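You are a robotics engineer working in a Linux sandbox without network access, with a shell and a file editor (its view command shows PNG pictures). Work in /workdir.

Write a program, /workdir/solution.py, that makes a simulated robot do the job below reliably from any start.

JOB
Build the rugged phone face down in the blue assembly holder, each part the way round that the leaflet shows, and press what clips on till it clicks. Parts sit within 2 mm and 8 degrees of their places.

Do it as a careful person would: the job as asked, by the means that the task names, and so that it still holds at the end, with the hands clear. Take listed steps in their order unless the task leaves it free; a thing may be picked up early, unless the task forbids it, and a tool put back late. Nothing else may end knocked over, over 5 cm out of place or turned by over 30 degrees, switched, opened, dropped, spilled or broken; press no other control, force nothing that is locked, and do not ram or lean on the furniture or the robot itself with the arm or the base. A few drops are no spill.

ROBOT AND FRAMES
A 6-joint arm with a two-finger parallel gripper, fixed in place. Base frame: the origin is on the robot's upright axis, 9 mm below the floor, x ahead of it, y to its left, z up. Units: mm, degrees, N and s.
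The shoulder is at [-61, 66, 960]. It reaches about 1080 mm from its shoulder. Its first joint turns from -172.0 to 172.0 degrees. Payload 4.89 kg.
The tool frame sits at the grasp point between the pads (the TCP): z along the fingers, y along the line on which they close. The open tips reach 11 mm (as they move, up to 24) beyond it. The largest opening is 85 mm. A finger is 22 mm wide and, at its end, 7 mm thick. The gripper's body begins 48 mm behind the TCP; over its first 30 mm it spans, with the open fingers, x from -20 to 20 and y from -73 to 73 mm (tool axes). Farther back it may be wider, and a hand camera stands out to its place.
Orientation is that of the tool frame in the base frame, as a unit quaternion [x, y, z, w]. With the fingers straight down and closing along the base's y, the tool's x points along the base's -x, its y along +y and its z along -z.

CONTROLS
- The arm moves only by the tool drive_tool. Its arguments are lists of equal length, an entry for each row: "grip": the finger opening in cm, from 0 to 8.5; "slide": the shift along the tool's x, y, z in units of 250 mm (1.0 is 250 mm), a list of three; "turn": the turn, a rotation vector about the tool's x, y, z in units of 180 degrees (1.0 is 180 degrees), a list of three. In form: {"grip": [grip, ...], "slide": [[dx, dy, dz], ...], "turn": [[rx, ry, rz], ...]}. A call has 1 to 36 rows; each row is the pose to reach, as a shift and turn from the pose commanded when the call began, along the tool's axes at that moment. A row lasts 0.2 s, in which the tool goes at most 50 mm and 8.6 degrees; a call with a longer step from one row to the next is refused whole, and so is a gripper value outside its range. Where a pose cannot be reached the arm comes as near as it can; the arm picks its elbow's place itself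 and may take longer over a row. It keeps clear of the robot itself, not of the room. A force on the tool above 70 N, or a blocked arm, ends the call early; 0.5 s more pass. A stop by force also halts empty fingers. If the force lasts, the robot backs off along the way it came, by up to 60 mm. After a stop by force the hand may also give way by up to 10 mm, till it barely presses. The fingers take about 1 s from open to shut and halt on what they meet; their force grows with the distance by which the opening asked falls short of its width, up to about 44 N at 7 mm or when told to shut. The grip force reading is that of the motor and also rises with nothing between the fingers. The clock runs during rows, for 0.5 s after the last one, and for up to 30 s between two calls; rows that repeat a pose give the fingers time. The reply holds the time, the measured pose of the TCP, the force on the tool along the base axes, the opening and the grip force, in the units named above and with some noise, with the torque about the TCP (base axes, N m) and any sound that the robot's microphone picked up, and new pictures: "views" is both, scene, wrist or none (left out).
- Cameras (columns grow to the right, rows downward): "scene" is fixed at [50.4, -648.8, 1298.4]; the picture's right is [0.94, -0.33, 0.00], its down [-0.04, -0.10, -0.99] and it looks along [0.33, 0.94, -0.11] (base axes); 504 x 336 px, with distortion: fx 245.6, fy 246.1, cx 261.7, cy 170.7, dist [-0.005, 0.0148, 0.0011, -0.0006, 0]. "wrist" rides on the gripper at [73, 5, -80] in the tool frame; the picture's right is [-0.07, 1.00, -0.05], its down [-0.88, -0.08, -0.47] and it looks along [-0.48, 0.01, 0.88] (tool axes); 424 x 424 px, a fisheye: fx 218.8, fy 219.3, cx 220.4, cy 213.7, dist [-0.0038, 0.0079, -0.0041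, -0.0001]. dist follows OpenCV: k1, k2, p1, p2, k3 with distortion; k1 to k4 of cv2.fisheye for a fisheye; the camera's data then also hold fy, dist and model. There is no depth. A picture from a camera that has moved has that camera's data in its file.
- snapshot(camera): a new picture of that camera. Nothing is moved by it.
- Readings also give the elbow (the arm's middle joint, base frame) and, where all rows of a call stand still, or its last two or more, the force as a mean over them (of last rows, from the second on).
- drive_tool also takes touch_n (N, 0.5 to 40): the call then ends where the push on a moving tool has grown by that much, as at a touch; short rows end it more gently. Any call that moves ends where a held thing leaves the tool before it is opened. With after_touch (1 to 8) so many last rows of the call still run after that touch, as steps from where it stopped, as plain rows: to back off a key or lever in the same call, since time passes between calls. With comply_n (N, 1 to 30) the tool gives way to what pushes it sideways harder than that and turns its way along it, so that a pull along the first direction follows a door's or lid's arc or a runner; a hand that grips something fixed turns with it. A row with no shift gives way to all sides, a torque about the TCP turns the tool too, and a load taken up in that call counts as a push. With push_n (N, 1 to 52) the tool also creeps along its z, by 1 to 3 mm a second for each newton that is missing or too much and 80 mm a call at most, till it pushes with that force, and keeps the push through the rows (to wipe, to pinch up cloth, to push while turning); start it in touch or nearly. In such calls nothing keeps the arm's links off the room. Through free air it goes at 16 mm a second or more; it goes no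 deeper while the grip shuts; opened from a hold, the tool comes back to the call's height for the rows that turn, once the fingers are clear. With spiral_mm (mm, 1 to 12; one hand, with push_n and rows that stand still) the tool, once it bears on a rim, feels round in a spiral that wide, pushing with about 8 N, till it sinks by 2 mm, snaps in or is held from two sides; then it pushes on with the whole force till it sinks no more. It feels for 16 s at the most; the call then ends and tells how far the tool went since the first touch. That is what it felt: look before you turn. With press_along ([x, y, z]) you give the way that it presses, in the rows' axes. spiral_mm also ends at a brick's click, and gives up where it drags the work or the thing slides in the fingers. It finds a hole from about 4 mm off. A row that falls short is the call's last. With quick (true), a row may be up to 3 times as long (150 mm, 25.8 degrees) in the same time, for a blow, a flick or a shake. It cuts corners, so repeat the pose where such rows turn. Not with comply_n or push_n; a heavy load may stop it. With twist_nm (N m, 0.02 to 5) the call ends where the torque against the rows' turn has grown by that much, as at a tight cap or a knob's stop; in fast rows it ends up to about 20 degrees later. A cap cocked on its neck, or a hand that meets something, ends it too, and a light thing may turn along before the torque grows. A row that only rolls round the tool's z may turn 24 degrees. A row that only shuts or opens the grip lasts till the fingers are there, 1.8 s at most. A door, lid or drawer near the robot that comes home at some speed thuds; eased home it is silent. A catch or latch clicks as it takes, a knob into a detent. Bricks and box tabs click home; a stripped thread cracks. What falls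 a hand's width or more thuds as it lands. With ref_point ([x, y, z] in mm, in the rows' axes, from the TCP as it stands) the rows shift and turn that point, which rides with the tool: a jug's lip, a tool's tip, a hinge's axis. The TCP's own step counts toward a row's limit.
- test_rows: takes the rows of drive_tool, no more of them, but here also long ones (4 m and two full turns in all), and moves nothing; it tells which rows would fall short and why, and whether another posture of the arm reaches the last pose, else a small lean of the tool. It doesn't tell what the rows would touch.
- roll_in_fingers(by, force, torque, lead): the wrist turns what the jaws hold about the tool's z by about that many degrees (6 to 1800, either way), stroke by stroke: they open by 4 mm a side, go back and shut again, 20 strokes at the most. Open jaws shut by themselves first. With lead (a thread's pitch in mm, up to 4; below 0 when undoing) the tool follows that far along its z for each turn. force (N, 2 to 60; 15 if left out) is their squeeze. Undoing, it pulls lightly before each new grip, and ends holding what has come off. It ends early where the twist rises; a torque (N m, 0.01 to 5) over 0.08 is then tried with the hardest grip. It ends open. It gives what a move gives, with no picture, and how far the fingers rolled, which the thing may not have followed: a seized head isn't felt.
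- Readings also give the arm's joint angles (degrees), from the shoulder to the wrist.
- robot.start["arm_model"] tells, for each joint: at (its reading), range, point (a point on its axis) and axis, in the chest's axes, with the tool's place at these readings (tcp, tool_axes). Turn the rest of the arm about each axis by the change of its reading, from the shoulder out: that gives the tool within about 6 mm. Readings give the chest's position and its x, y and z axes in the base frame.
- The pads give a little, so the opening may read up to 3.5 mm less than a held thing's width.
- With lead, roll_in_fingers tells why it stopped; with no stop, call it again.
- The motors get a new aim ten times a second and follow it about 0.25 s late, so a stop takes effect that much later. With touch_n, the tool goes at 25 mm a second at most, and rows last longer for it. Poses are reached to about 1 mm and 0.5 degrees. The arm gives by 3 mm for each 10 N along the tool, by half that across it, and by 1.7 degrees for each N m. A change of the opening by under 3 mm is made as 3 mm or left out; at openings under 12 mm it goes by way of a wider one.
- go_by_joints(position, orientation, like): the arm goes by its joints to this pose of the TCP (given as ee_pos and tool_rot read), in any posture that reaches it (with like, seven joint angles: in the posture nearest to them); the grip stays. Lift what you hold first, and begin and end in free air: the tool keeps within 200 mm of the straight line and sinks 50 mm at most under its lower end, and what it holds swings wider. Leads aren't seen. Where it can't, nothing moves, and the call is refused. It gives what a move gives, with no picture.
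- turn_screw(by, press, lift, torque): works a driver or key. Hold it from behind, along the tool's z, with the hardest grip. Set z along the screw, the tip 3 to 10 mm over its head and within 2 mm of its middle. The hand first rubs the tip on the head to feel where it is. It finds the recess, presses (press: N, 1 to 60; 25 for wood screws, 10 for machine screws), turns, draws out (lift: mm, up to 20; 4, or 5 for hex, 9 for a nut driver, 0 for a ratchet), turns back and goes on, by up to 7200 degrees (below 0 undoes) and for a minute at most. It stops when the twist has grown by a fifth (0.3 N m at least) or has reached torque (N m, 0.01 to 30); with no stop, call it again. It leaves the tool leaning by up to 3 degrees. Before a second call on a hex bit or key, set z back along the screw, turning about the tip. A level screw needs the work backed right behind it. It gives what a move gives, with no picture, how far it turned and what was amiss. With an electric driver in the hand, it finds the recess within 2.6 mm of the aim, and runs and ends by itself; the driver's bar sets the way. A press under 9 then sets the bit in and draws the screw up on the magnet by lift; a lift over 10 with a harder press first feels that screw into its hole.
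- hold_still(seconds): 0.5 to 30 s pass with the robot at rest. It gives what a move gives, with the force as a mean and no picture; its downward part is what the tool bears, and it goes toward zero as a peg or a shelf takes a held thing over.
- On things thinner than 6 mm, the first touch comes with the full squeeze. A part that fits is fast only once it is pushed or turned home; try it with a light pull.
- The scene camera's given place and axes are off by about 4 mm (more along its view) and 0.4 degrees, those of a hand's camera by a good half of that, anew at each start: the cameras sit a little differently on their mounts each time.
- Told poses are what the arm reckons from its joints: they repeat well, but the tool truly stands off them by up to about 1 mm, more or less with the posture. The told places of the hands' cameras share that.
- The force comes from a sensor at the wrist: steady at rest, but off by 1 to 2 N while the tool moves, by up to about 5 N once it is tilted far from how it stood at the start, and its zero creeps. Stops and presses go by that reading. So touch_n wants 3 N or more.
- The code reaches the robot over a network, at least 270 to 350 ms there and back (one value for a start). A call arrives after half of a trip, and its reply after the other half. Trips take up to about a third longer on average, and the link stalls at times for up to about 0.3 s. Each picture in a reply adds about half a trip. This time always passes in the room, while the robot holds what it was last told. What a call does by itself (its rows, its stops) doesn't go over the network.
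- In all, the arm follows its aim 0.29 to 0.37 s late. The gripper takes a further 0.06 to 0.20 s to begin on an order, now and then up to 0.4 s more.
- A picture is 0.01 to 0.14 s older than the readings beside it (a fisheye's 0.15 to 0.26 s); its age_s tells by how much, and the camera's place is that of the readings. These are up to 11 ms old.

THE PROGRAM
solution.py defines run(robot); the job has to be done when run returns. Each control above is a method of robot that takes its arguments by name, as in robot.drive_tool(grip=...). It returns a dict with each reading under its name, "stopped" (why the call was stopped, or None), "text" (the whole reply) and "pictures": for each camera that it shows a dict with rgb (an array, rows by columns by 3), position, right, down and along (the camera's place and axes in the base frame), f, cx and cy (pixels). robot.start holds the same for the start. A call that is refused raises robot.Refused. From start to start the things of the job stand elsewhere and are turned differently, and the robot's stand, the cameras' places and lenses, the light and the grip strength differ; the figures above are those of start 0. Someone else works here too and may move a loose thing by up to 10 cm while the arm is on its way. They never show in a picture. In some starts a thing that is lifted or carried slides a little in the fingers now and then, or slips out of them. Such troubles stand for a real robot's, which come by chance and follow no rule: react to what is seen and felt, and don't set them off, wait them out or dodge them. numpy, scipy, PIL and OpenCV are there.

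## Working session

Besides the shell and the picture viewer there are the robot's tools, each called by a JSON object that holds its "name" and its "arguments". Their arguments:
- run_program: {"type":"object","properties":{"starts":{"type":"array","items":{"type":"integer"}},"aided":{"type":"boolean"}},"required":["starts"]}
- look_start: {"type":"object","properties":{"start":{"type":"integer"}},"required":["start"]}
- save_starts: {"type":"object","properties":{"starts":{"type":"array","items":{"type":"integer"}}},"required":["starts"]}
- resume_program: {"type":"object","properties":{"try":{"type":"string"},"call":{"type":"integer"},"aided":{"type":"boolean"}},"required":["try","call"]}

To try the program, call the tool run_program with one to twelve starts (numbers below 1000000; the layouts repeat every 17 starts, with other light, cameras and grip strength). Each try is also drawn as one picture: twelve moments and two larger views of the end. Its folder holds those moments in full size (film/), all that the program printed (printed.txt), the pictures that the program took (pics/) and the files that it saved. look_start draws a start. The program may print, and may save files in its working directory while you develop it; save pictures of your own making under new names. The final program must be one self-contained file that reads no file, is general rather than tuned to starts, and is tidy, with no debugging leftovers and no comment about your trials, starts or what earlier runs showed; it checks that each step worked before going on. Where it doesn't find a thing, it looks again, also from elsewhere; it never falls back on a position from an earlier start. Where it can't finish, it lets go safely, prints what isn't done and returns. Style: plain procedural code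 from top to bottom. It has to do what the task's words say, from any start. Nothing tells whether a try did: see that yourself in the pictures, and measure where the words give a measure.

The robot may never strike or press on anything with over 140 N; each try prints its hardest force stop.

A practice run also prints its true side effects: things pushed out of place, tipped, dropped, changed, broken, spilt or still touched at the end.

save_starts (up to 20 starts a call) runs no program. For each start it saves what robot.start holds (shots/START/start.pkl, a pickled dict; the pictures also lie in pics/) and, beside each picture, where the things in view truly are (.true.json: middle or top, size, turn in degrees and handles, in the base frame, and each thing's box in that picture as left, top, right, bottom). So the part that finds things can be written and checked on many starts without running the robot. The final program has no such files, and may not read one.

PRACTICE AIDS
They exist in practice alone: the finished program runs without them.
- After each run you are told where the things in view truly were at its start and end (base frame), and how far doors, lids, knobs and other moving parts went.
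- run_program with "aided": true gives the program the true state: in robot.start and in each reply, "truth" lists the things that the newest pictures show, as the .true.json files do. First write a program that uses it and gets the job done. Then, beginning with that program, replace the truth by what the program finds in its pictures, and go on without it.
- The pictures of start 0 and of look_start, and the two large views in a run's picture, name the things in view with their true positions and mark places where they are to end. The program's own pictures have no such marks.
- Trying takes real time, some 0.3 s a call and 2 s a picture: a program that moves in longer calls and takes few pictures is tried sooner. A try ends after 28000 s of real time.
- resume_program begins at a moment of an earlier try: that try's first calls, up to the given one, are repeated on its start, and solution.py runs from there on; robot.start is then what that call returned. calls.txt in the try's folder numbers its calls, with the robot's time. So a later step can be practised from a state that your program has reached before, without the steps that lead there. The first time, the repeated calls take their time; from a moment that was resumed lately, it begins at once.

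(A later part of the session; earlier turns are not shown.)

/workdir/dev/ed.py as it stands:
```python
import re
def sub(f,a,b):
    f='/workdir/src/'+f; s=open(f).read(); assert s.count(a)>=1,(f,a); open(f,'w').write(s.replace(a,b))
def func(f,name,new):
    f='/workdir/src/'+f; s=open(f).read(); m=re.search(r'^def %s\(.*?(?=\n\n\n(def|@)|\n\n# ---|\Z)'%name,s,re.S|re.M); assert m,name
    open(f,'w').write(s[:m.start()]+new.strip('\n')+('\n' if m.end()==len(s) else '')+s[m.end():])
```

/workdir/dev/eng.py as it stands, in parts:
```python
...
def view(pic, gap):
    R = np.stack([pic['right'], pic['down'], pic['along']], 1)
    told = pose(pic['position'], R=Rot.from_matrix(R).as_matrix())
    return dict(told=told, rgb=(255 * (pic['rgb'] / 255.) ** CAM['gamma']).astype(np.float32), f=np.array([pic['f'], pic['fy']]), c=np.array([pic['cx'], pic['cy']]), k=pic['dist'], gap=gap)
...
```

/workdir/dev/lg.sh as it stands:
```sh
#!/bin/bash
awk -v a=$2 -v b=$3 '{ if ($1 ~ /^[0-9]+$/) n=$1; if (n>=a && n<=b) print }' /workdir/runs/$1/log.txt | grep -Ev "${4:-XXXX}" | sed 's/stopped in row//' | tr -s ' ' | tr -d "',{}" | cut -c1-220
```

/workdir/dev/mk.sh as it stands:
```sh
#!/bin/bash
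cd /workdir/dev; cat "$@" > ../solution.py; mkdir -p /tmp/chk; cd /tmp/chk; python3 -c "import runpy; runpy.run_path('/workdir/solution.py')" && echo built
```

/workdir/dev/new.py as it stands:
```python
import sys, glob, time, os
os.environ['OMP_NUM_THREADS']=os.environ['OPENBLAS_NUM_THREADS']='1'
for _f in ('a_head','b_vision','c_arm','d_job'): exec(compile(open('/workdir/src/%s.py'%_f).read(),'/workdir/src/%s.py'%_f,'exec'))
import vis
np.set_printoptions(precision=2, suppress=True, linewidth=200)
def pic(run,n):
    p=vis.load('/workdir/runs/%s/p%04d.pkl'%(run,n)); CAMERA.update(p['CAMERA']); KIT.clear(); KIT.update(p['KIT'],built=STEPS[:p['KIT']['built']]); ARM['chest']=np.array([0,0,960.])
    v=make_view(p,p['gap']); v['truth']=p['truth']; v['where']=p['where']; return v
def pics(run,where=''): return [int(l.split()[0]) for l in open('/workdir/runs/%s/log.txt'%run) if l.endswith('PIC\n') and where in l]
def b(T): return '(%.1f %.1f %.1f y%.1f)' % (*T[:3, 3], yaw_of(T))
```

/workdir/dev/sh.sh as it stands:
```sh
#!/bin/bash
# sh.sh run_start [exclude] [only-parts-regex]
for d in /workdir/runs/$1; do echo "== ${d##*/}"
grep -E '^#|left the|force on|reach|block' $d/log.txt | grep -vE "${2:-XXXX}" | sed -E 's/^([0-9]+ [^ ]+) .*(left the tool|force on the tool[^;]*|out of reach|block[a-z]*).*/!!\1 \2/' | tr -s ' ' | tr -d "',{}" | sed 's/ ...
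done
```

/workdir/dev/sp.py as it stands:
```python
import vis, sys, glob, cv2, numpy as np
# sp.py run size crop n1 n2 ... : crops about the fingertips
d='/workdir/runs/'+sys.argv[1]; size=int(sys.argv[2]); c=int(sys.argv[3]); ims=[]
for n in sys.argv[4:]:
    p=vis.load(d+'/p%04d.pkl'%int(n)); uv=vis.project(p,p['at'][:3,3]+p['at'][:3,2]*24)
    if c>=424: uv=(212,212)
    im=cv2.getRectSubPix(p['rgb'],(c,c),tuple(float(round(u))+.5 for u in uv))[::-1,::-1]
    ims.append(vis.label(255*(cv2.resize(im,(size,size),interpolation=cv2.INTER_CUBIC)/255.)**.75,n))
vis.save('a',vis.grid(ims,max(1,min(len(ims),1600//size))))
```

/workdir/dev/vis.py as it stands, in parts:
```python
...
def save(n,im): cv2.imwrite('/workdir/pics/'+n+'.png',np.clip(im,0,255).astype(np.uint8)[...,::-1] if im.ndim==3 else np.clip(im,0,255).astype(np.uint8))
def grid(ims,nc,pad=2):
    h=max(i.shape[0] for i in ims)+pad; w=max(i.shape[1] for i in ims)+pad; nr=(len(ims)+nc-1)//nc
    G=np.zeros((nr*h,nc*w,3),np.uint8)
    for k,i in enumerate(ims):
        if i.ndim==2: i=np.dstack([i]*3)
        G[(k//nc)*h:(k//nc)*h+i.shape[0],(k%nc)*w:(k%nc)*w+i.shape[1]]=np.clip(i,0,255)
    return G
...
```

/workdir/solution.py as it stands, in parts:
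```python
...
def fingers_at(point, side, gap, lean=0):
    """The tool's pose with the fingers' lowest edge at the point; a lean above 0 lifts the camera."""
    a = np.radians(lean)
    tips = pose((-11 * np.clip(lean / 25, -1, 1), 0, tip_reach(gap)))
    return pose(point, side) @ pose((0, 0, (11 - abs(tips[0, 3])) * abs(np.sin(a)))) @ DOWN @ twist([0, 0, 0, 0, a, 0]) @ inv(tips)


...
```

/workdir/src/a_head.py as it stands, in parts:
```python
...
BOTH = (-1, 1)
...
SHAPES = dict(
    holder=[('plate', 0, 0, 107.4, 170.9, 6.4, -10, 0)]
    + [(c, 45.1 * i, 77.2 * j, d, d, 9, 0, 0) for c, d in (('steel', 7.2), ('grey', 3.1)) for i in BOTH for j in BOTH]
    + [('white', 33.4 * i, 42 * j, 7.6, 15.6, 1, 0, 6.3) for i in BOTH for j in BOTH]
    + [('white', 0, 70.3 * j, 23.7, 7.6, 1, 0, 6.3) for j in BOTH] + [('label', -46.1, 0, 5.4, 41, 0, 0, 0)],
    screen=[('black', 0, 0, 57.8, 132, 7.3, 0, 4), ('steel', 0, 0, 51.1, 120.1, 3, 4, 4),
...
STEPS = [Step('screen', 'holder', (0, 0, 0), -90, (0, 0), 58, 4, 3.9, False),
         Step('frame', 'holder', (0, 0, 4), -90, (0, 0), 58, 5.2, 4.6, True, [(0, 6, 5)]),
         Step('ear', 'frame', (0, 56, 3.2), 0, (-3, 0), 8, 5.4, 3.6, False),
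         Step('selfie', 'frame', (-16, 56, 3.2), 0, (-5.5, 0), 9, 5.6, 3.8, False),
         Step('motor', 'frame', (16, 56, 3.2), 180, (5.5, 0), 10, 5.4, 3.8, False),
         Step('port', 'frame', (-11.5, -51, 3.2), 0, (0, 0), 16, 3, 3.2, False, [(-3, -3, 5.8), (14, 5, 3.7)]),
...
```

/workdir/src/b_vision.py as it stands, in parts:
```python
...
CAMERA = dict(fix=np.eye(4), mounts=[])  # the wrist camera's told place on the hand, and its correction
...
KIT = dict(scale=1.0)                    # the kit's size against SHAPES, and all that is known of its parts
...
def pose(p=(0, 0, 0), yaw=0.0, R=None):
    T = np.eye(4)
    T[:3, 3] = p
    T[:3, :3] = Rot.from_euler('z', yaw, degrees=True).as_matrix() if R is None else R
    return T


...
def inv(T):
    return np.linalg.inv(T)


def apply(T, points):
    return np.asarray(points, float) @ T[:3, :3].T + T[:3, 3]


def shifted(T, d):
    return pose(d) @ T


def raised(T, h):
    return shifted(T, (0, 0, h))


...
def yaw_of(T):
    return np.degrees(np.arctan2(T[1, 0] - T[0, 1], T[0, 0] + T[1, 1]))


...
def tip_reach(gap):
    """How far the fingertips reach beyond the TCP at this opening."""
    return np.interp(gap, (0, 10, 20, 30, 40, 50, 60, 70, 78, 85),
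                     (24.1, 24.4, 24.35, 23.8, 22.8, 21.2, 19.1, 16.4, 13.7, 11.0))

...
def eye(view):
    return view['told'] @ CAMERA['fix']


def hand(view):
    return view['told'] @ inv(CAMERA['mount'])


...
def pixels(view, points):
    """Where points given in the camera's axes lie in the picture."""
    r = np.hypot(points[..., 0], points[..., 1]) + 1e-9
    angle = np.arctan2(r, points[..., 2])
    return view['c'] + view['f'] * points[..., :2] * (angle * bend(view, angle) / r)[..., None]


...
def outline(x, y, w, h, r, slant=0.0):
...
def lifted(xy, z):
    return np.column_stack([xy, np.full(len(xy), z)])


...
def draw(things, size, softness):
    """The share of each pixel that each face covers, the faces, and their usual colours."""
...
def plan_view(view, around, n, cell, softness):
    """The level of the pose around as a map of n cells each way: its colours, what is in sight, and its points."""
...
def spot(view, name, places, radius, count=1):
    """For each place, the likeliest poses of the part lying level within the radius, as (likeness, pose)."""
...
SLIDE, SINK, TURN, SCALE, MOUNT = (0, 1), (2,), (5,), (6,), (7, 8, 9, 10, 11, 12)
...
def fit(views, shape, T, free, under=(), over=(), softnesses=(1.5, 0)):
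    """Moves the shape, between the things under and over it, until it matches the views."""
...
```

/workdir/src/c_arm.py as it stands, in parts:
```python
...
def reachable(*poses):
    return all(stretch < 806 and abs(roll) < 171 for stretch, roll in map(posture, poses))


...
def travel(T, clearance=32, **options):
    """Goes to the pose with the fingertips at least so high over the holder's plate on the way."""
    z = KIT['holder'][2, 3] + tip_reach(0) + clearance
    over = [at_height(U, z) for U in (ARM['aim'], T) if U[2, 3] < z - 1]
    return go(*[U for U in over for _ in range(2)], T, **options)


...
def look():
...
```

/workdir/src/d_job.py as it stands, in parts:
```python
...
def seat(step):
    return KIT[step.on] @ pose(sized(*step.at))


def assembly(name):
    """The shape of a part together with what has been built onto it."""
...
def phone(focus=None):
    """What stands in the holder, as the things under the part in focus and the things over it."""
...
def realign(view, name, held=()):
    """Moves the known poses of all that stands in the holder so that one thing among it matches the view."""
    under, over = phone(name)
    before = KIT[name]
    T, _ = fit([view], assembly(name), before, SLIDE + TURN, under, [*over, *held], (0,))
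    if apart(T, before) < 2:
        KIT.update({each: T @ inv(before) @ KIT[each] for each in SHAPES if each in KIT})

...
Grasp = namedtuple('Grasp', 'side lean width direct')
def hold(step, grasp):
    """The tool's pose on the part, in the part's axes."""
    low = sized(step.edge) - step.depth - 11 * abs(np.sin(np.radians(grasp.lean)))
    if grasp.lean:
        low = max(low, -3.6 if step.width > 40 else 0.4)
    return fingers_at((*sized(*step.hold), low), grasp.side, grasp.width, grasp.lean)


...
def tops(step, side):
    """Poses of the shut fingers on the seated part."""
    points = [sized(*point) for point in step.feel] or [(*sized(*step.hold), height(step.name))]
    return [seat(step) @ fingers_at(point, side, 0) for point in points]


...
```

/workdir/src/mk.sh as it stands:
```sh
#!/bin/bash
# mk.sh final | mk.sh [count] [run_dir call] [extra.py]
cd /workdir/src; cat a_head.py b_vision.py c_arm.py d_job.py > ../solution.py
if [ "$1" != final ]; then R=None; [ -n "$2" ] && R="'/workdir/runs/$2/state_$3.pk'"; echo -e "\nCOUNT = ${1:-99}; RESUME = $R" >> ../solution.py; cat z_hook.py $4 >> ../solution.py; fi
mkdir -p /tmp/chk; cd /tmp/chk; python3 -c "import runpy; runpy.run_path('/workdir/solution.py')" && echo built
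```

```bash
cd /workdir/dev; ./sh.sh 023_start1; ./lg.sh 023_start1 234 238 '^#'; python3 sp.py 023_start1 600 424 236
```

```text
== 023_start1
@233 cands (747.7 764.1 750.5 y83.1) (764.1 679.1 750.5 y103.8) (773.4 782.7 750.5 y-76.2); spot .34; @235 REJECT; spot .42; @238 REJECT; @238 REJECT; @245 cands (746.3 764.0 750.5 y83.1) (764.2 679.0 750.5 y103.8) (553.9 739.8 750.5 y96.9); spot .32; @247 REJECT; spot .42; @250 REJECT; spot .33; @252 REJECT; @274 cands (746.9 765.0 750.5 y83.1) (804.9 577.1 750.5 y-173.1) (764.5 679.3 750.5 y103.8); spot .27; @276 REJECT; spot .40; @278 REJECT; spot .42; @280 REJECT; END
234 inspect/look_over/travel 557.8 [747.9 760.5 804.5] F [-1.66 -1.64 0.99] gap 85.0 85.2 0.1 
235 inspect/look_over PIC
236 inspect/look_over/travel 567.1 [731.9 672.5 804.0] F [-0.9 -0.3 -0.8] gap 85.0 85.2 0.0 
237 inspect/look_over/travel 568.7 [731.0 669.8 803.6] F [-0.85 -0.79 -0.43] gap 85.0 85.2 0.1 
238 inspect/look_over PICTraceback (most recent call last):
  File "/workdir/dev/sp.py", line 5, in <module>
    p=vis.load(d+'/p%04d.pkl'%int(n)); uv=vis.project(p,p['at'][:3,3]+p['at'][:3,2]*24)
  File "/workdir/dev/vis.py", line 4, in load
    def load(f): return pickle.load(open(f,'rb'))
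                                    ~~~~^^^^^^^^
FileNotFoundError: [Errno 2] No such file or directory: '/workdir/runs/023_start1/p0236.pkl'
```

View /workdir/pics/a.png

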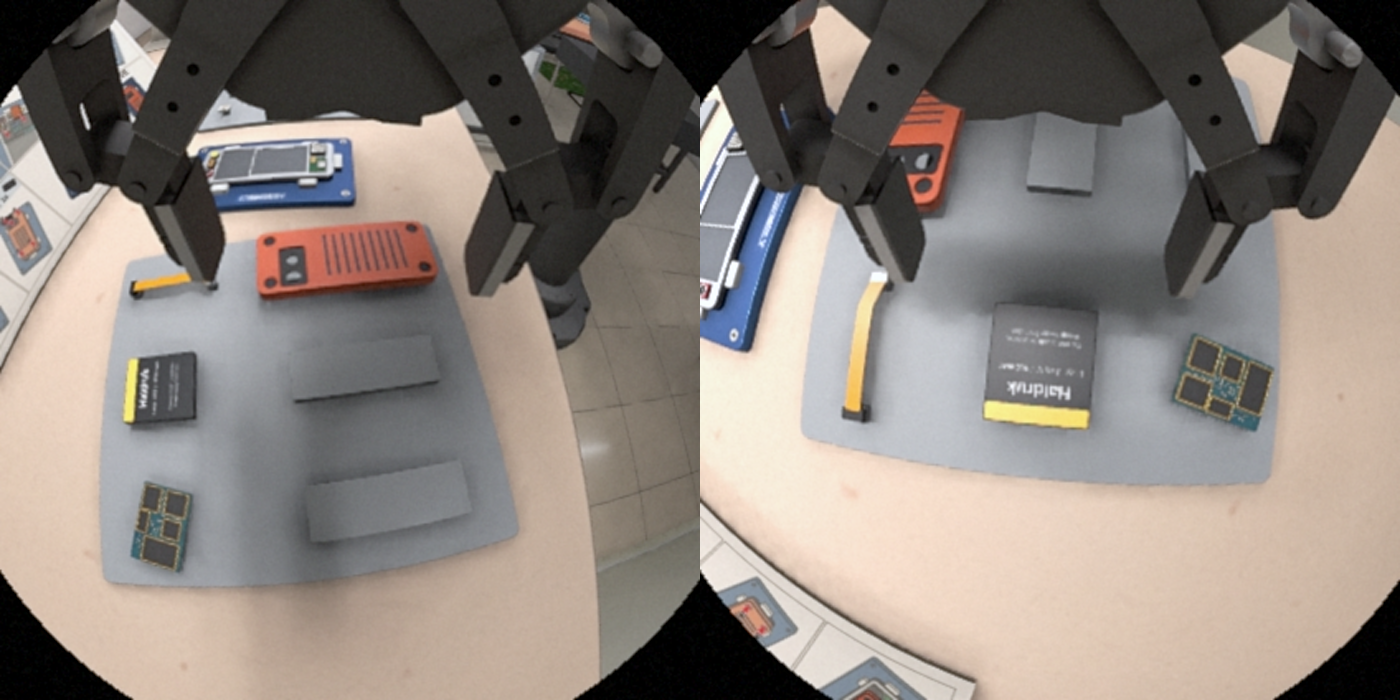

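```bash
cd /workdir/dev; python3 sp.py 023_start1 560 424 235
```

```text
(no output)
```

View /workdir/pics/a.png

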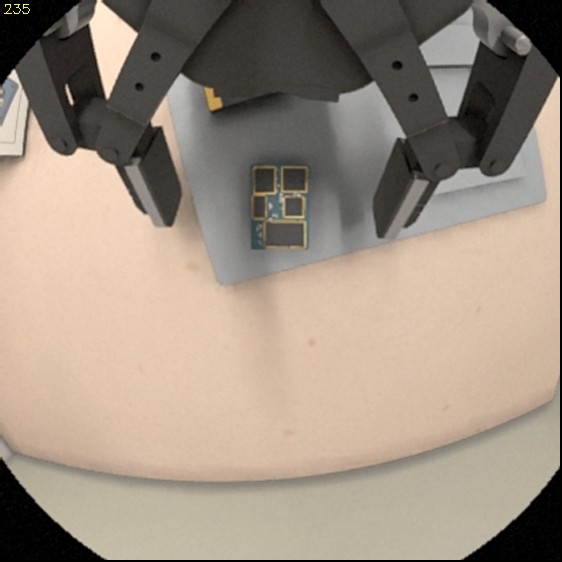

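```bash
cd /workdir/dev; cat > t15.py <<'E'
from new import *
ims=[]
for n in (229,231,233,235,247):
    v=pic('023_start1',n); P=pose((747.7,764.1,750.5),86)
    s,Q=spot(v,'logic',[P],12)[0]; F,q=fit([v],SHAPES['logic'],Q,SLIDE+TURN); F2,q2=fit([v],SHAPES['logic'],Q@pose(yaw=180),SLIDE+TURN)
    print(n,s,b(Q),b(F),q,q2)
    grain=(eye(v)[2,3]-750)/v['f'][0]; cell=1.5
    im,_,_=plan_view(v,raised(F,3),26,cell,0.8*cell/grain)
    turn=pose(yaw=yaw_of(F)); sh,_,us=draw([(SHAPES['logic'],lambda p: apply(turn,p)[:,:2]/cell+26,(0,0,1e5))],(53,53),np.hypot(.8,.7*grain/cell))
    ims.append(cv2.resize(np.vstack([im,sh@us]),None,fx=5,fy=5,interpolation=cv2.INTER_NEAREST))
vis.save('a',np.hstack(ims))
E
python3 t15.py
```

```text
229 0.6868468 (747.7 764.1 750.5 y83.1) (747.4 764.0 750.5 y85.4) 0.8048990906903217 0.40673970944779736
231 0.7759274 (747.7 764.1 750.5 y83.1) (747.4 764.4 750.5 y85.8) 0.8335454609114878 0.5176749649771247
233 0.77143824 (746.2 764.1 750.5 y83.1) (746.9 764.5 750.5 y85.7) 0.8257891333145564 0.580418946637637
235 0.33594078 (752.2 767.1 750.5 y-83.1) (749.4 763.9 750.5 y-90.8) 0.20454414377162844 0.6954985499846994
247 0.3117376 (747.7 768.6 750.5 y90.0) (746.9 764.4 750.5 y85.7) 0.730303120732757 0.17735477082896167
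```

View /workdir/pics/a.png

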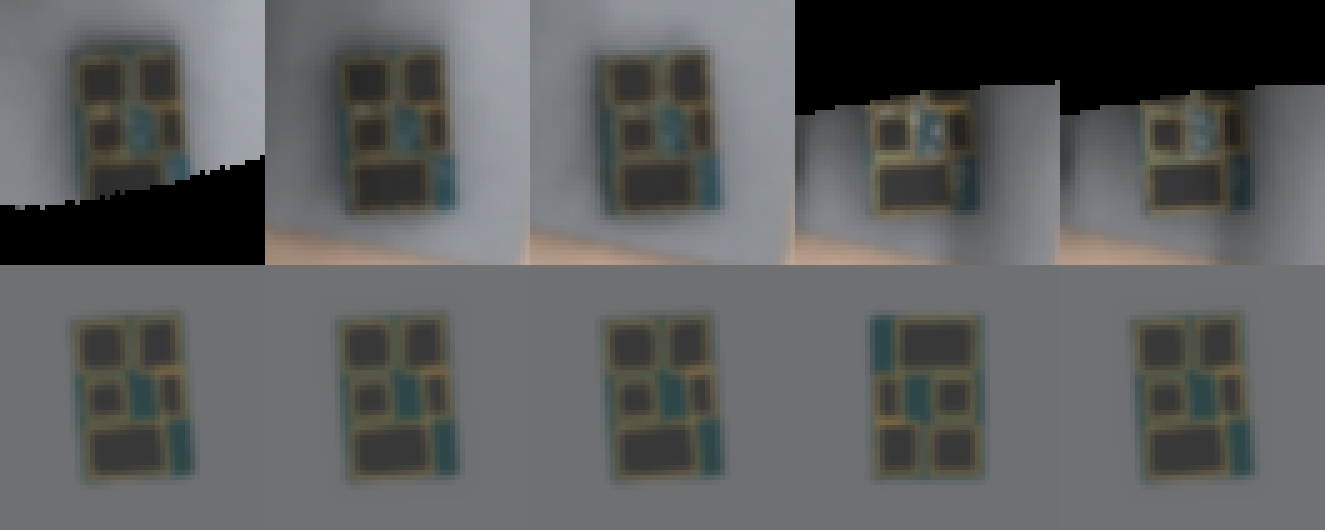

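```bash
cd /workdir/dev; python3 - <<'E'
from ed import *
func('d_job.py','look_over','''
def look_over(T):
    """A picture from nearly straight above what the fingers would hold in the pose T."""
    back = -T[:3, 0] * (1, 1, 0) / np.hypot(*T[:2, 0])
    poses = [shifted(raised(T, 33), way * back) for way in (45, 30, 15, 0)]
    travel(next((U for U in poses if reachable(U)), poses[-1]), grip=85, rest=2)
    return look()
''')
func('b_vision.py','clear_pixels','''
def clear_pixels(view):
    """The pixels that show neither the gripper nor the lens's rim."""
    if 'clear' not in view:
        n = len(view['rgb'])
        view['clear'] = cv2.circle(np.zeros((n, n), np.uint8), (n // 2, n // 2), int(0.51 * n), 1, -1)
        to_eye = inv(CAMERA['mount'] @ CAMERA['fix'])
        g, tip = view['gap'] / 2, tip_reach(view['gap'])
        links = ((12, [(g - 0.4, tip + 0.8), (g + 9, tip + 0.8), (g + 9, tip - 38), (g - 0.4, tip - 38)]),
                 (15, [(g + 5, tip - 20), (g + 20, tip - 20), (g + 20, tip - 60), (g + 5, tip - 60)]),
                 (21, [(g - 1, tip - 37), (g + 42, tip - 37), (g + 42, tip - 62), (g / 3, -70)]),
                 (22, [(0, -46), (80, -46), (80, -75), (0, -75)]))
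        for side in BOTH:
            for x, profile in links:
                corners = [(a, side * y, z) for a in (-x, x) for p, q in zip(profile, profile[1:] + profile[:1])
                           for y, z in np.linspace(p, q, 4)]
                uv = np.round(16 * pixels(view, apply(to_eye, corners))).astype(np.int32)
                cv2.fillConvexPoly(view['clear'], cv2.convexHull(uv), 0, shift=4)
    return view['clear']
''')
E
cat > t16.py <<'E'
from new import *
ims=[]
L=pics('021_start1','place')
for run,n in (('023_start1',235),('021_start1',L[0]),('021_start1',L[2]),('021_start1',177)):
    v=pic(run,n); im=255*(np.clip(cv2.resize(v['rgb'],None,fx=1.6,fy=1.6),0,255)/255)**.6; m=cv2.resize(clear_pixels(v),im.shape[:2]); e=cv2.dilate(m,np.ones((2,2)))!=m; im[e]=(255,0,0); ims.append(im[::-1,::-1][:400]); print(v['gap'])
vis.save('a',vis.grid(ims,2))
E
python3 t16.py
```

```text
85.2
56.9
7.9
41.3
```

View /workdir/pics/a.png

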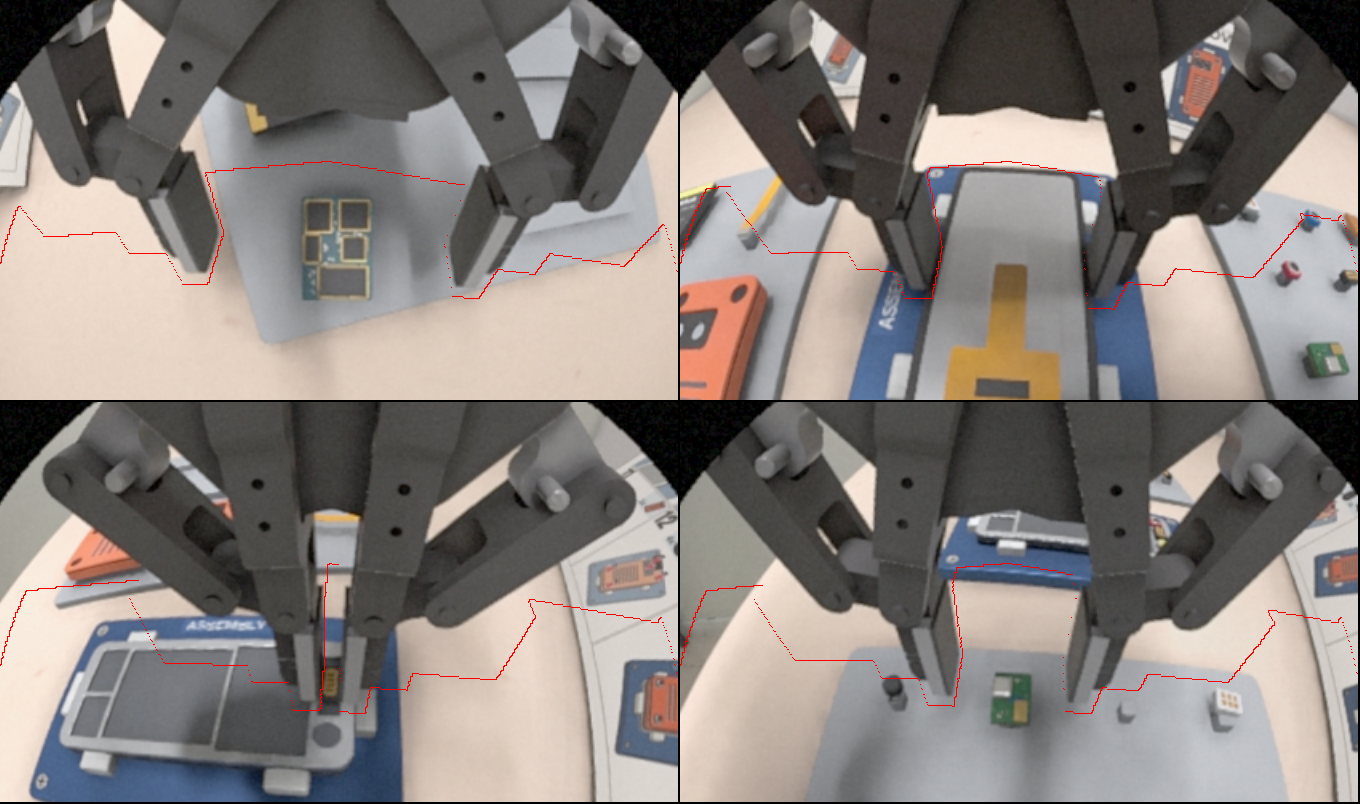

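```bash
cd /workdir/dev; python3 - <<'E'
from ed import *
B='b_vision.py'
sub(B,"(15, [(g + 5, tip - 20), (g + 20, tip - 20), (g + 20, tip - 60), (g + 5, tip - 60)])","(15, [(g + 1, tip - 33), (g + 26, tip - 33), (g + 26, tip - 60), (g + 1, tip - 60)])")
sub(B,"(21, [(g - 1, tip - 37), (g + 42, tip - 37), (g + 42, tip - 62), (g / 3, -70)])","(20, [(g - 1, tip - 45), (g + 34, tip - 45), (g + 56, -70), (g / 3, -70)])")
sub(B,"(22, [(0, -46), (80, -46), (80, -75), (0, -75)])","(22, [(0, -54), (80, -54), (80, -85), (0, -85)])")
E
sed -i 's/ims.append(im\[::-1,::-1\]\[:400\])/ims.append(im[::-1,::-1][:330])/; s/np.ones((2,2))/np.ones((3,3))/' t16.py; python3 t16.py; cd ../src; ./mk.sh 99 022_start1 227
```

```text
85.2
56.9
7.9
41.3
built
```

View /workdir/pics/a.png

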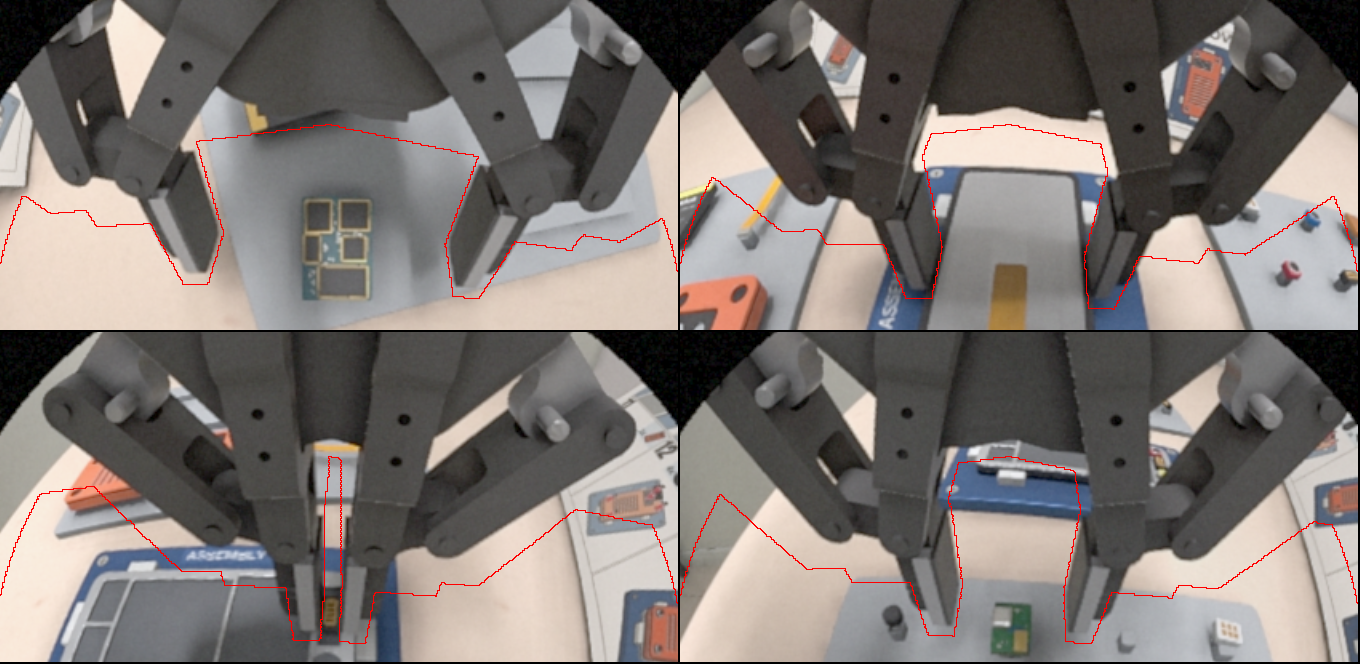

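{"name": "resume_program", "arguments": {"try": "022_start1", "call": 227, "aided": true}}

```text
start 1: the program crashed; ended at 656 s after 52 calls; force stops 0; side effects: none; picture: runs/024_start1/film.png
truly, at the start (base frame, mm): touch screen module middle [614.0, 736.0, 752.0], turned -78.0 degrees; logic board middle [747.0, 765.0, 752.0], turned 86.0 degrees; rugged phone battery middle [763.0, 679.0, 753.0], turned -78.0 degrees; metal mid frame middle [631.0, 652.0, 753.0], turned -78.0 degrees; orange back shell middle [648.0, 569.0, 755.0], turned -78.0 degrees
truly, at the end (base frame, mm): logic board middle [763.0, 453.0, 756.0], turned -85.0 degrees; red selfie camera middle [785.0, 470.0, 757.0], turned 5.0 degrees; ear speaker middle [786.0, 455.0, 757.0], turned -85.0 degrees; ringer speaker middle [683.0, 432.0, 757.0], turned -85.0 degrees; green port board middle [682.0, 457.0, 757.0], turned -85.0 degrees; rugged phone battery middle [763.0, 679.0, 753.0], turned -78.0 degrees; metal mid frame middle [732.0, 450.0, 754.0], turned -85.0 degrees; large camera middle [838.0, 167.0, 754.0], turned -93.0 degrees; blue wide camera middle [821.0, 269.0, 754.0], turned 82.0 degrees; copper shield can middle [833.0, 215.0, 754.0], turned 87.0 degrees; white card reader middle [813.0, 326.0, 754.0], turned 180.0 degrees; orange link strip middle [780.0, 596.0, 753.0], turned -78.0 degrees; orange back shell middle [648.0, 569.0, 755.0], turned -78.0 degrees; black lens guard middle [728.0, 228.0, 754.0], turned -82.0 degrees; black rubber bumper middle [666.0, 302.0, 754.0], turned -83.0 degrees; black rubber bumper middle [677.0, 245.0, 754.0], turned 94.0 degrees
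Traceback (most recent call last):
  File "solution.py", line 1054, in run
    record(step)
    ~~~~~~^^^^^^
  File "solution.py", line 1027, in _w
    r = f(*a, **k); t = say(r, *a, **k)
  File "solution.py", line 973, in record
    view = look_over(seat(step) @ hold(step, 0))
                                  ~~~~^^^^^^^^^
  File "solution.py", line 695, in hold
    low = sized(step.edge) - step.depth - 11 * abs(np.sin(np.radians(grasp.lean)))
                                                                     ^^^^^^^^^^
AttributeError: 'int' object has no attribute 'lean'
```

```bash
cd /workdir/dev; ./sh.sh 024_start1
```

```text
== 024_start1
@233 cands (747.1 763.8 750.5 y83.1) (765.0 678.8 750.5 y103.8) (773.7 782.1 750.5 y-76.2); spot .77; fit1(.71 .24 0 y2.6) q0.79; fit1(-.23 -.08 0 y2.7) q0.36; fit3(-.21 -.07 .34 y0.0) q0.87; fit1(.27 .07 0 y-.0) q0.79; fit1(-.37 -.13 0 y0.0) q0.71; fit2(-.29 -.07 0 y0.0) q0.73; @237 plan (747.0 764.3 750.2 y85.7) s0 l42 w33.4 False; picked gap 33.1; aside; @253 cands (631.8 652.7 750.5 y103.8) (764.6 679.5 750.5 y103.8) (804.8 578.1 750.5 y-166.2); spot .67; fit1(-.95 -.35 0 y-2.1) q0.72; fit1(.45 .71 0 y-2.7) q0.17; fit3(.05 .06 -.69 y0.0) q0.79; fit1(-.06 -.01 0 y-.0) q0.73; fit1(.16 .04 0 y-.0) q0.71; fit2(.04 .01 0 y0.0) q0.72; @258 plan (632.3 651.9 750.2 y101.7) s-90 l0 w49.1 True; picked gap 48.7; fit1(-.03 -.06 0 y-.2) q0.82; fit1(.15 .05 0 y0.1) q0.76; @271 placed; touch -.32; touch -.52; END
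```

```bash
cd /workdir/dev; python3 - <<'E'
from ed import *
sub('d_job.py',"look_over(seat(step) @ hold(step, 0))","look_over(seat(step) @ fingers_at((0, 0, 0), 0, step.width))")
E
cd ../src; python3 -m pyflakes ../solution.py 2>&1 | head -3; ./mk.sh 99 022_start1 227
```

```text
python3.13: No module named pyflakes
built
```

{"name": "resume_program", "arguments": {"try": "022_start1", "call": 227, "aided": true}}

```text
start 1: the program ran to its end; ended at 1171 s after 261 calls; force stops 0; side effects: none; picture: runs/025_start1/film.png
truly, at the start (base frame, mm): touch screen module middle [614.0, 736.0, 752.0], turned -78.0 degrees; logic board middle [747.0, 765.0, 752.0], turned 86.0 degrees; rugged phone battery middle [763.0, 679.0, 753.0], turned -78.0 degrees; metal mid frame middle [631.0, 652.0, 753.0], turned -78.0 degrees; orange back shell middle [648.0, 569.0, 755.0], turned -78.0 degrees
truly, at the end (base frame, mm): touch screen module middle [732.0, 450.0, 749.0], turned -85.0 degrees; logic board middle [763.0, 453.0, 756.0], turned -85.0 degrees; red selfie camera middle [785.0, 470.0, 757.0], turned 5.0 degrees; ear speaker middle [787.0, 455.0, 757.0], turned -85.0 degrees; coin motor middle [789.0, 439.0, 758.0], turned -163.0 degrees; ringer speaker middle [684.0, 432.0, 757.0], turned -85.0 degrees; green port board middle [682.0, 457.0, 757.0], turned -85.0 degrees; rugged phone battery middle [719.0, 448.0, 757.0], turned -85.0 degrees; metal mid frame middle [732.0, 450.0, 754.0], turned -85.0 degrees; large camera middle [770.0, 469.0, 759.0], turned -85.0 degrees; blue wide camera middle [771.0, 454.0, 759.0], turned 4.0 degrees; copper shield can middle [768.0, 437.0, 759.0], turned -85.0 degrees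; white card reader middle [753.0, 467.0, 759.0], turned 95.0 degrees; orange link strip middle [781.0, 601.0, 753.0], turned -146.0 degrees; orange back shell middle [648.0, 569.0, 755.0], turned -78.0 degrees; black lens guard middle [728.0, 228.0, 754.0], turned -82.0 degrees
failed link
```

```bash
cd /workdir/dev; ./sh.sh 025_start1
```

```text
== 025_start1
@233 cands (746.2 764.1 750.5 y83.1) (764.1 679.1 750.5 y103.8) (773.4 782.7 750.5 y-76.2); spot .75; fit1(.42 -.76 0 y2.6) q0.78; fit1(1.16 .65 0 y3.0) q0.28; fit3(.01 -.07 -.24 y-.0) q0.86; fit1(.04 .07 0 y-.0) q0.79; fit1(-.20 .03 0 y0.0) q0.72; fit2(-.14 .02 0 y0.0) q0.74; @237 plan (747.0 764.3 750.2 y85.7) s0 l42 w33.4 False; picked gap 33.1; aside; @249 cands (632.1 652.3 750.5 y103.8) (764.9 679.1 750.5 y103.8) (805.1 577.7 750.5 y-166.2); spot .69; fit1(-.34 .15 0 y-2.4) q0.73; fit1(-.01 .12 0 y-2.8) q0.18; fit3(0 .15 -.76 y-.0) q0.81; fit1(-.01 -.07 0 y0.0) q0.74; fit1(.19 -.20 0 y0.0) q0.71; fit2(.05 -.03 0 y-.0) q0.71; @254 plan (632.0 651.9 750.2 y101.5) s-90 l0 w49.1 True; picked gap 48.7; fit1(0 .18 0 y0.5) q0.80; fit1(.10 -.07 0 y0.1) q0.75; @266 placed; touch -.22; touch -.32; fit1(.09 -.35 0 y0.2) q0.80; fit1(-.24 .37 0 y-.4) q0.84; STATE logic 276 wall 117 cpu 29
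@282 cands (728.8 219.5 750.5 y15.0) (838.4 166.1 750.5 y0.0); spot .34; @284 REJECT; spot .90; fit1(.19 .07 0 y-3.0) q0.85; fit3(0 0 -.04 y0.0) q0.85; fit1(.02 -.11 0 y-.0) q0.85; fit1(.21 .10 0 y-.0) q0.78; fit2(.09 .01 0 y-.5) q0.80; @288 plan (838.4 166.1 751.0 y-93.5) s-90 l0 w12.8 True; picked gap 12.7; fit1(-.04 -.08 0 y-.0) q0.86; fit1(.03 .15 0 y0.7) q0.85; @304 placed; touch 1.17; click; STATE large 310 wall 164 cpu 33
@310 cands (820.3 269.0 750.5 y0.0) (819.6 268.9 750.5 y0.0) (812.6 270.9 750.5 y72.0); spot .90; fit1(-.08 -.20 0 y5.0) q0.79; fit3(.14 .05 -.37 y-.0) q0.85; fit1(-.22 -.09 0 y-.1) q0.78; fit1(-.16 -.19 0 y-.0) q0.81; fit2(-.02 -.07 0 y-.8) q0.79; @314 plan (821.0 268.8 751.0 y-8.7) s180 l0 w9.8 True; picked gap 9.6; fit1(.48 .01 0 y-.0) q0.82; fit1(.13 .07 0 y-1.2) q0.86; @330 placed; touch 1.27; click; STATE wide 337 wall 207 cpu 37
@337 cands (814.5 326.2 750.5 y0.0); spot .98; fit1(-.21 .12 0 y0.4) q0.94; fit3(-.03 .22 -.84 y0.0) q0.81; fit1(.04 -.33 0 y-.0) q0.94; fit1(.18 -.02 0 y-.0) q0.90; fit2(.07 -.02 0 y-.5) q0.92; @341 plan (813.8 325.5 751.0 y-.1) s-90 l0 w13.8 True; picked gap 13.7; fit1(.01 .20 0 y0.0) q0.82; fit1(.09 .18 0 y1.0) q0.88; @355 placed; touch 1.15; click; STATE reader 361 wall 244 cpu 42
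@361 cands (832.6 214.7 750.5 y90.0); spot .97; fit1(-.09 .17 0 y4.1) q0.86; fit3(.28 .08 -1.95 y0.0) q0.79; fit1(-.36 -.09 0 y-.0) q0.85; fit1(-.21 -.21 0 y-.0) q0.77; fit2(-.06 -.07 0 y-.2) q0.81; @365 plan (833.2 214.5 751.0 y86.9) s180 l0 w21.6 True; picked gap 21.6; fit1(.21 .12 0 y-.0) q0.75; fit1(-.35 -.16 0 y-.2) q0.87; @379 placed; touch .85; click; STATE shield 385 wall 289 cpu 49
@385 cands (763.0 678.2 750.5 y-76.2) (790.4 620.1 750.5 y-173.1) (805.8 686.8 750.5 y103.8); spot .71; fit1(-.37 .19 0 y-2.3) q0.68; fit1(-2.55 .85 0 y-2.4) q0.12; fit3(-.09 -.01 .59 y0.0) q0.86; fit1(.12 .05 0 y0.0) q0.68; fit1(-.15 -.09 0 y-.0) q0.78; fit2(-.08 -.06 0 y-.1) q0.73; @390 plan (763.1 678.7 750.2 y-78.5) s90 l20 w45.2 False; picked gap 44.9; aside; @403 cands (633.5 651.7 750.5 y-76.2) (674.5 661.9 750.5 y103.8) (786.8 619.2 750.5 y-173.1); spot .79; fit1(.10 .81 0 y-2.4) q0.68; fit1(-.13 -1.40 0 y-2.4) q0.09; fit3(-.03 .04 -.17 y-.0) q0.86; fit1(-.01 .09 0 y0.0) q0.68; fit1(.16 -.18 0 y-.0) q0.71; fit2(.06 -.06 0 y0.0) q0.69; @407 plan (632.6 651.7 750.2 y-78.6) s-90 l0 w45.2 True; picked gap 45.1; fit1(-.03 .47 0 y-.2) q0.67; fit1(-.09 .67 0 y-.2) q0.84; @418 placed; touch -.17; touch -.17; STATE battery 426 wall 368 cpu 66
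@426 cands (779.2 596.2 750.5 y-76.2) (782.6 687.2 750.5 y13.8) (784.7 676.8 750.5 y13.8); spot .67; fit1(-.02 .85 0 y-2.3) q0.84; fit1(-2.98 -.45 0 y-2.4) q0.41; fit3(-.08 .51 -1.13 y-.0) q0.81; fit1(.05 -.26 0 y-.0) q0.84; fit1(-.30 .02 0 y0.0) q0.79; fit2(-.14 .01 0 y-.1) q0.81; @430 plan (780.2 596.7 750.2 y-78.6) s-90 l-10 w7.9 False; PICKFAIL; @441 cands (775.2 515.3 750.5 y96.9) (774.5 514.4 750.5 y96.9) (584.2 554.6 750.5 y-166.2); spot .50; fit1(-2.04 .03 0 y5.1) q0.44; fit1(-1.13 1.20 0 y5.0) q0.49; @443 REJECT; spot .50; fit1(1.84 2.49 0 y-2.0) q0.47; fit1(.04 -3.64 0 y-.1) q0.03; @445 REJECT; spot .36; @447 REJECT; @453 cands (755.4 525.7 750.5 y-90.0) (672.2 603.9 750.5 y-76.2) (621.8 584.2 750.5 y103.8); spot .10; @455 REJECT; spot .37; @457 REJECT; spot .41; @459 REJECT; @482 cands (642.6 453.6 750.5 y6.9) (774.6 390.9 750.5 y-83.1) (771.0 390.1 750.5 y-83.1); spot .47; fit1(-2.53 2.41 0 y-4.1) q0.18; fit1(-.44 -1.73 0 y-1.7) q0.25; @484 REJECT; spot .45; fit1(.79 3.45 0 y-.6) q0.31; fit1(-1.65 4.35 0 y-1.4) q0.22; @486 REJECT; spot .44; fit1(-.57 .70 0 y-1.6) q0.26; fit1(-2.23 4.50 0 y-1.7) q0.22; @488 REJECT; END
```

```bash
cd /workdir/dev; ./lg.sh 025_start1 427 436 '^#'; ./lg.sh 025_start1 375 385 '^#'; python3 sp.py 025_start1 500 300 $(python3 -c "
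from new import *
print(*[n for n in pics('025_start1') if 428<=n<=441][1:4])"); cat > t17.py <<'E'
from new import *
KIT.update(holder=pose(),built=[])
blocks=[('holder',outline(*b[1:6]),b[7]) for b in SHAPES['holder']]
for st in STEPS:
    S=seat(st); KIT[st.name]=S; out=[]
    for label,T,y0,y1 in [('hold',S@hold(st,Grasp(st.side,0,st.width,1)),st.width/2,max(st.width+4,12.3)/2+7)]+[('feel',T,0,7) for T in tops(st,st.side)]:
        g=st.width if label=='hold' else 0
        pts=apply(T,[(x,s*y,tip_reach(g)) for x in np.linspace(-11,11,45) for y in np.linspace(y0,y1,15) for s in BOTH]); r={}
        for n,xy,z in blocks:
            d=-max(cv2.pointPolygonTest(np.float32(xy),(float(p[0]),float(p[1])),True) for p in pts)
            if d<1.2 and z>pts[0,2]-0.5 and z-pts[0,2]>r.get(n,(-9,))[0]: r[n]=(round(z-pts[0,2],1),round(d,1))
        if r: out.append(label+str(r).replace('np.float64',''))
    print(st.name,*out)
    blocks+=[(st.name,apply(S,lifted(outline(*b[1:6],*b[8:]),0))[:,:2],S[2,3]+b[7]) for b in SHAPES[st.name]]
E
python3 t17.py
```

```text
427 inspect/look_over/travel 1006.8 [793.5 598.8 810.1] F [-0.25 0.25 -0.27] gap 85.0 85.2 0.0 
428 inspect/look_over PIC
429 inspect 1009.8 [794.7 598.0 790.5] F [-0.49 0.06 -0.86] gap 32.9 33.6 0.1 
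430 inspect PIC
431 pick 1012.0 [794.9 598.0 786.5] F [-0.36 0.04 -0.41] gap 14.9 14.4 0.0 
432 pick 1014.2 touch_n: 4 [794.8 598.0 776.9] F [-0.9 -0.3 -0.3] gap 14.9 14.4 0.0 
433 pick/settle 1016.0 [795.0 598.1 776.0] F [-0.4 -0.1 -0.5] gap 14.9 14.4 0.0 
434 pick/settle 1017.8 [795.0 598.0 776.3] F [-0.3 -0.1 -1.1] gap 14.9 14.4 0.0 
435 pick 1020.0 [795.0 598.0 776.5] F [-0.45 0.05 -0.71] gap 4.4 5.3 0.1 
436 pick/let_go 1022.1 [795.1 598.0 776.4] F [-0.45 0.08 -0.8] gap 12.3 12.0 0.0 
375 place/settle 868.5 [768.2 433.2 787.3] F [-0.3 0.3 -0.5] gap 15.6 21.6 34.5 
376 place 871.3 touch_n: 3 [768.3 433.1 782.9] F [-0.5 0.1 0.0] gap 15.6 21.6 34.4 10: TOUCH
377 place 873.3 push_n: 1.5 [768.3 433.1 782.8] F [-0.66 -0.14 1.6] gap 15.6 21.6 34.5 
378 place/let_go 875.5 [767.8 433.4 781.8] F [-1.49 -0.15 0.71] gap 25.6 25.7 0.1 
379 place/let_go 877.1 [767.9 433.0 796.5] F [-0.2 0.2 -0.7] gap 25.6 25.7 0.1 
380 clicks_home 879.1 [767.9 433.2 797.5] F [-0.15 0.04 -0.64] gap 0.0 0.0 48.1 
381 clicks_home/touch 880.4 [768.0 433.2 791.2] F [-0.1 0.3 -0.6] gap 0.0 0.0 47.9 
382 clicks_home/touch 883.2 touch_n: 3 [768.0 433.2 785.8] F [-0.1 0.5 0.8] gap 0.0 0.0 50.3 10: TOUCH
383 clicks_home 886.2 push_n: 10 [768.5 433.5 784.5] F [-2.48 -1.29 9.01] gap 0.0 0.0 49.7 heard: snap
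384 clicks_home 888.9 push_n: 3 [768.4 433.3 784.7] F [-0.72 -0.26 4.24] gap 0.0 0.0 49.5 
385 clicks_home 890.5 [768.4 433.3 797.7] F [-0.1 0.0 -0.2] gap 0.0 0.0 47.8 
screen hold{'holder': ((-0.1), -24.7)}
frame
ear hold{'frame': ((-0.0), -23.2)}
selfie hold{'frame': ((0.0), -18.4)}
motor hold{'frame': ((0.2), -18.4)}
port hold{'frame': ((2.0), -28.4)}
ringer hold{'frame': ((-0.4), -24.9)}
logic hold{'holder': ((0.6), -3.8), 'frame': ((3.3), -3.9)}
large hold{'logic': ((-0.4), -1.1)}
wide hold{'ear': ((2.0), -1.5), 'motor': ((2.0), -2.4), 'logic': ((-0.4), -1.2)}
reader hold{'logic': ((-0.3), -4.1)}
shield hold{'motor': ((2.1), -1.8), 'logic': ((-0.3), -1.2)}
battery hold{'frame': ((-0.4), -5.9)}
link hold{'battery': ((2.5), -18.9)}
shell
guard hold{'shell': ((0.8), -28.9)}
bumper hold{'shell': ((0.5), -21.0)}
bumper hold{'shell': ((0.5), -21.0)}
bumper hold{'shell': ((0.5), -15.0)}
bumper hold{'shell': ((0.5), -21.0), 'guard': ((2.6), -4.0)}
```

View /workdir/pics/a.png

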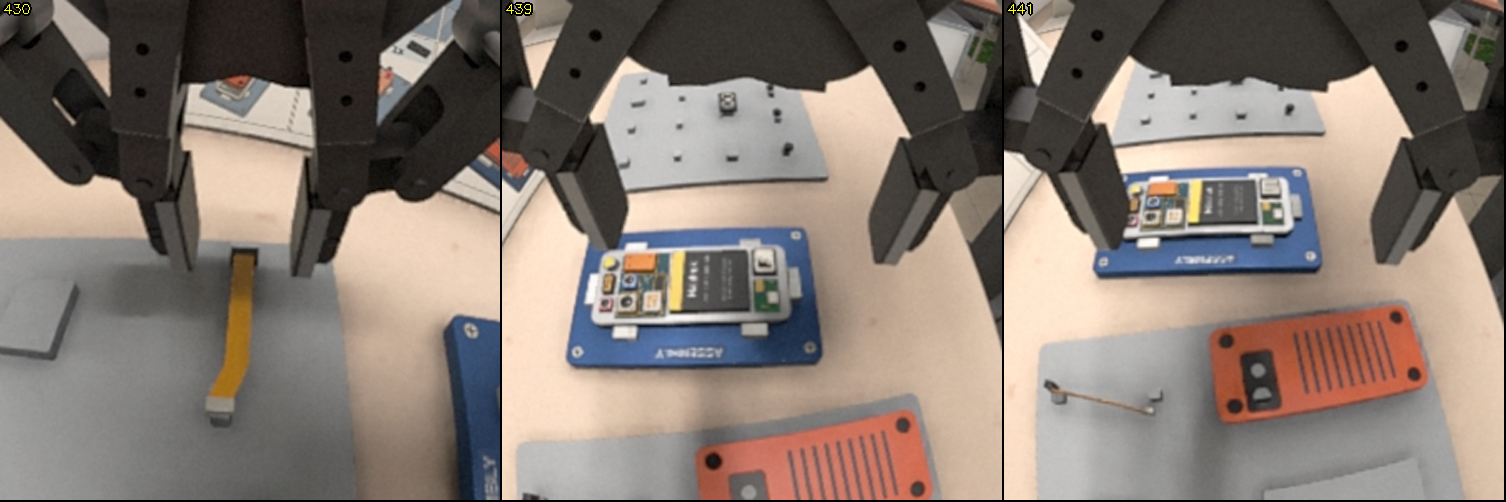

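```bash
cd /workdir/dev; cat >> new.py <<'E'
def overlay(v,things,centre,c=110,size=660,gamma=.7):
    uv0=np.round(pixels(v,apply(inv(eye(v)),centre)))-c//2; k=size/c
    im=cv2.warpAffine(v['rgb'],np.float32([[k,0,-(uv0[0]-.5)*k-.5],[0,k,-(uv0[1]-.5)*k-.5]]),(size,size),flags=cv2.INTER_CUBIC); im=np.uint8(255*(np.clip(im,0,255)/255)**gamma)
    for shape,T in things:
        for bl in shape:
            uv=pixels(v,apply(inv(eye(v))@T,KIT['scale']*lifted(outline(*bl[1:6],*bl[8:]),max(bl[6:8]))))
            cv2.polylines(im,[np.int32(((uv-uv0+.5)*k-.5)*16)],True,(0,255,0),1,cv2.LINE_AA,4)
    return im[::-1,::-1].copy()
E
cat > t18.py <<'E'
from new import *
ims=[]
for n in pics('025_start1','place')[1:4]:
    v=pic('025_start1',n); st=STEPS[len(KIT['built'])]; U=hand(v)@inv(hold(st,Grasp(st.side,0,st.width,1))); held=[(SHAPES[st.name],U)]
    F0=KIT['frame']; realign(v,'frame',held); L=KIT['logic']
    T,q=fit([v],assembly('logic'),L,SLIDE+TURN,phone()[0],held,(0,)); T2,q2=fit([v],assembly('logic'),L,SLIDE,phone()[0],held,(0,))
    print(st.name,b(inv(F0)@KIT['frame']),b(inv(L)@T),q,b(inv(L)@T2),q2,b(inv(KIT['frame'])@T2))
    ims.append(overlay(v,[(assembly('logic'),T2),(SHAPES['frame'],KIT['frame'])]+held,L[:3,3],110,520))
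vis.save('a',np.hstack(ims))
E
python3 t18.py
```

```text
large (-0.0 0.4 0.0 y-0.1) (0.0 -0.1 0.0 y0.7) 0.8606579501079178 (0.1 -0.1 0.0 y0.0) 0.8448297761392745 (-0.2 31.2 3.1 y-0.4)
wide (-0.5 0.1 0.0 y-1.2) (0.0 0.1 0.0 y0.4) 0.8738160086482961 (0.0 -0.0 0.0 y-0.0) 0.8753221225967374 (-0.2 31.3 3.1 y-0.4)
reader (0.0 0.3 0.0 y0.4) (0.3 -0.1 0.0 y0.7) 0.8922829071361313 (0.2 -0.1 0.0 y0.0) 0.8842716268919268 (-0.0 31.2 3.1 y-0.4)
```

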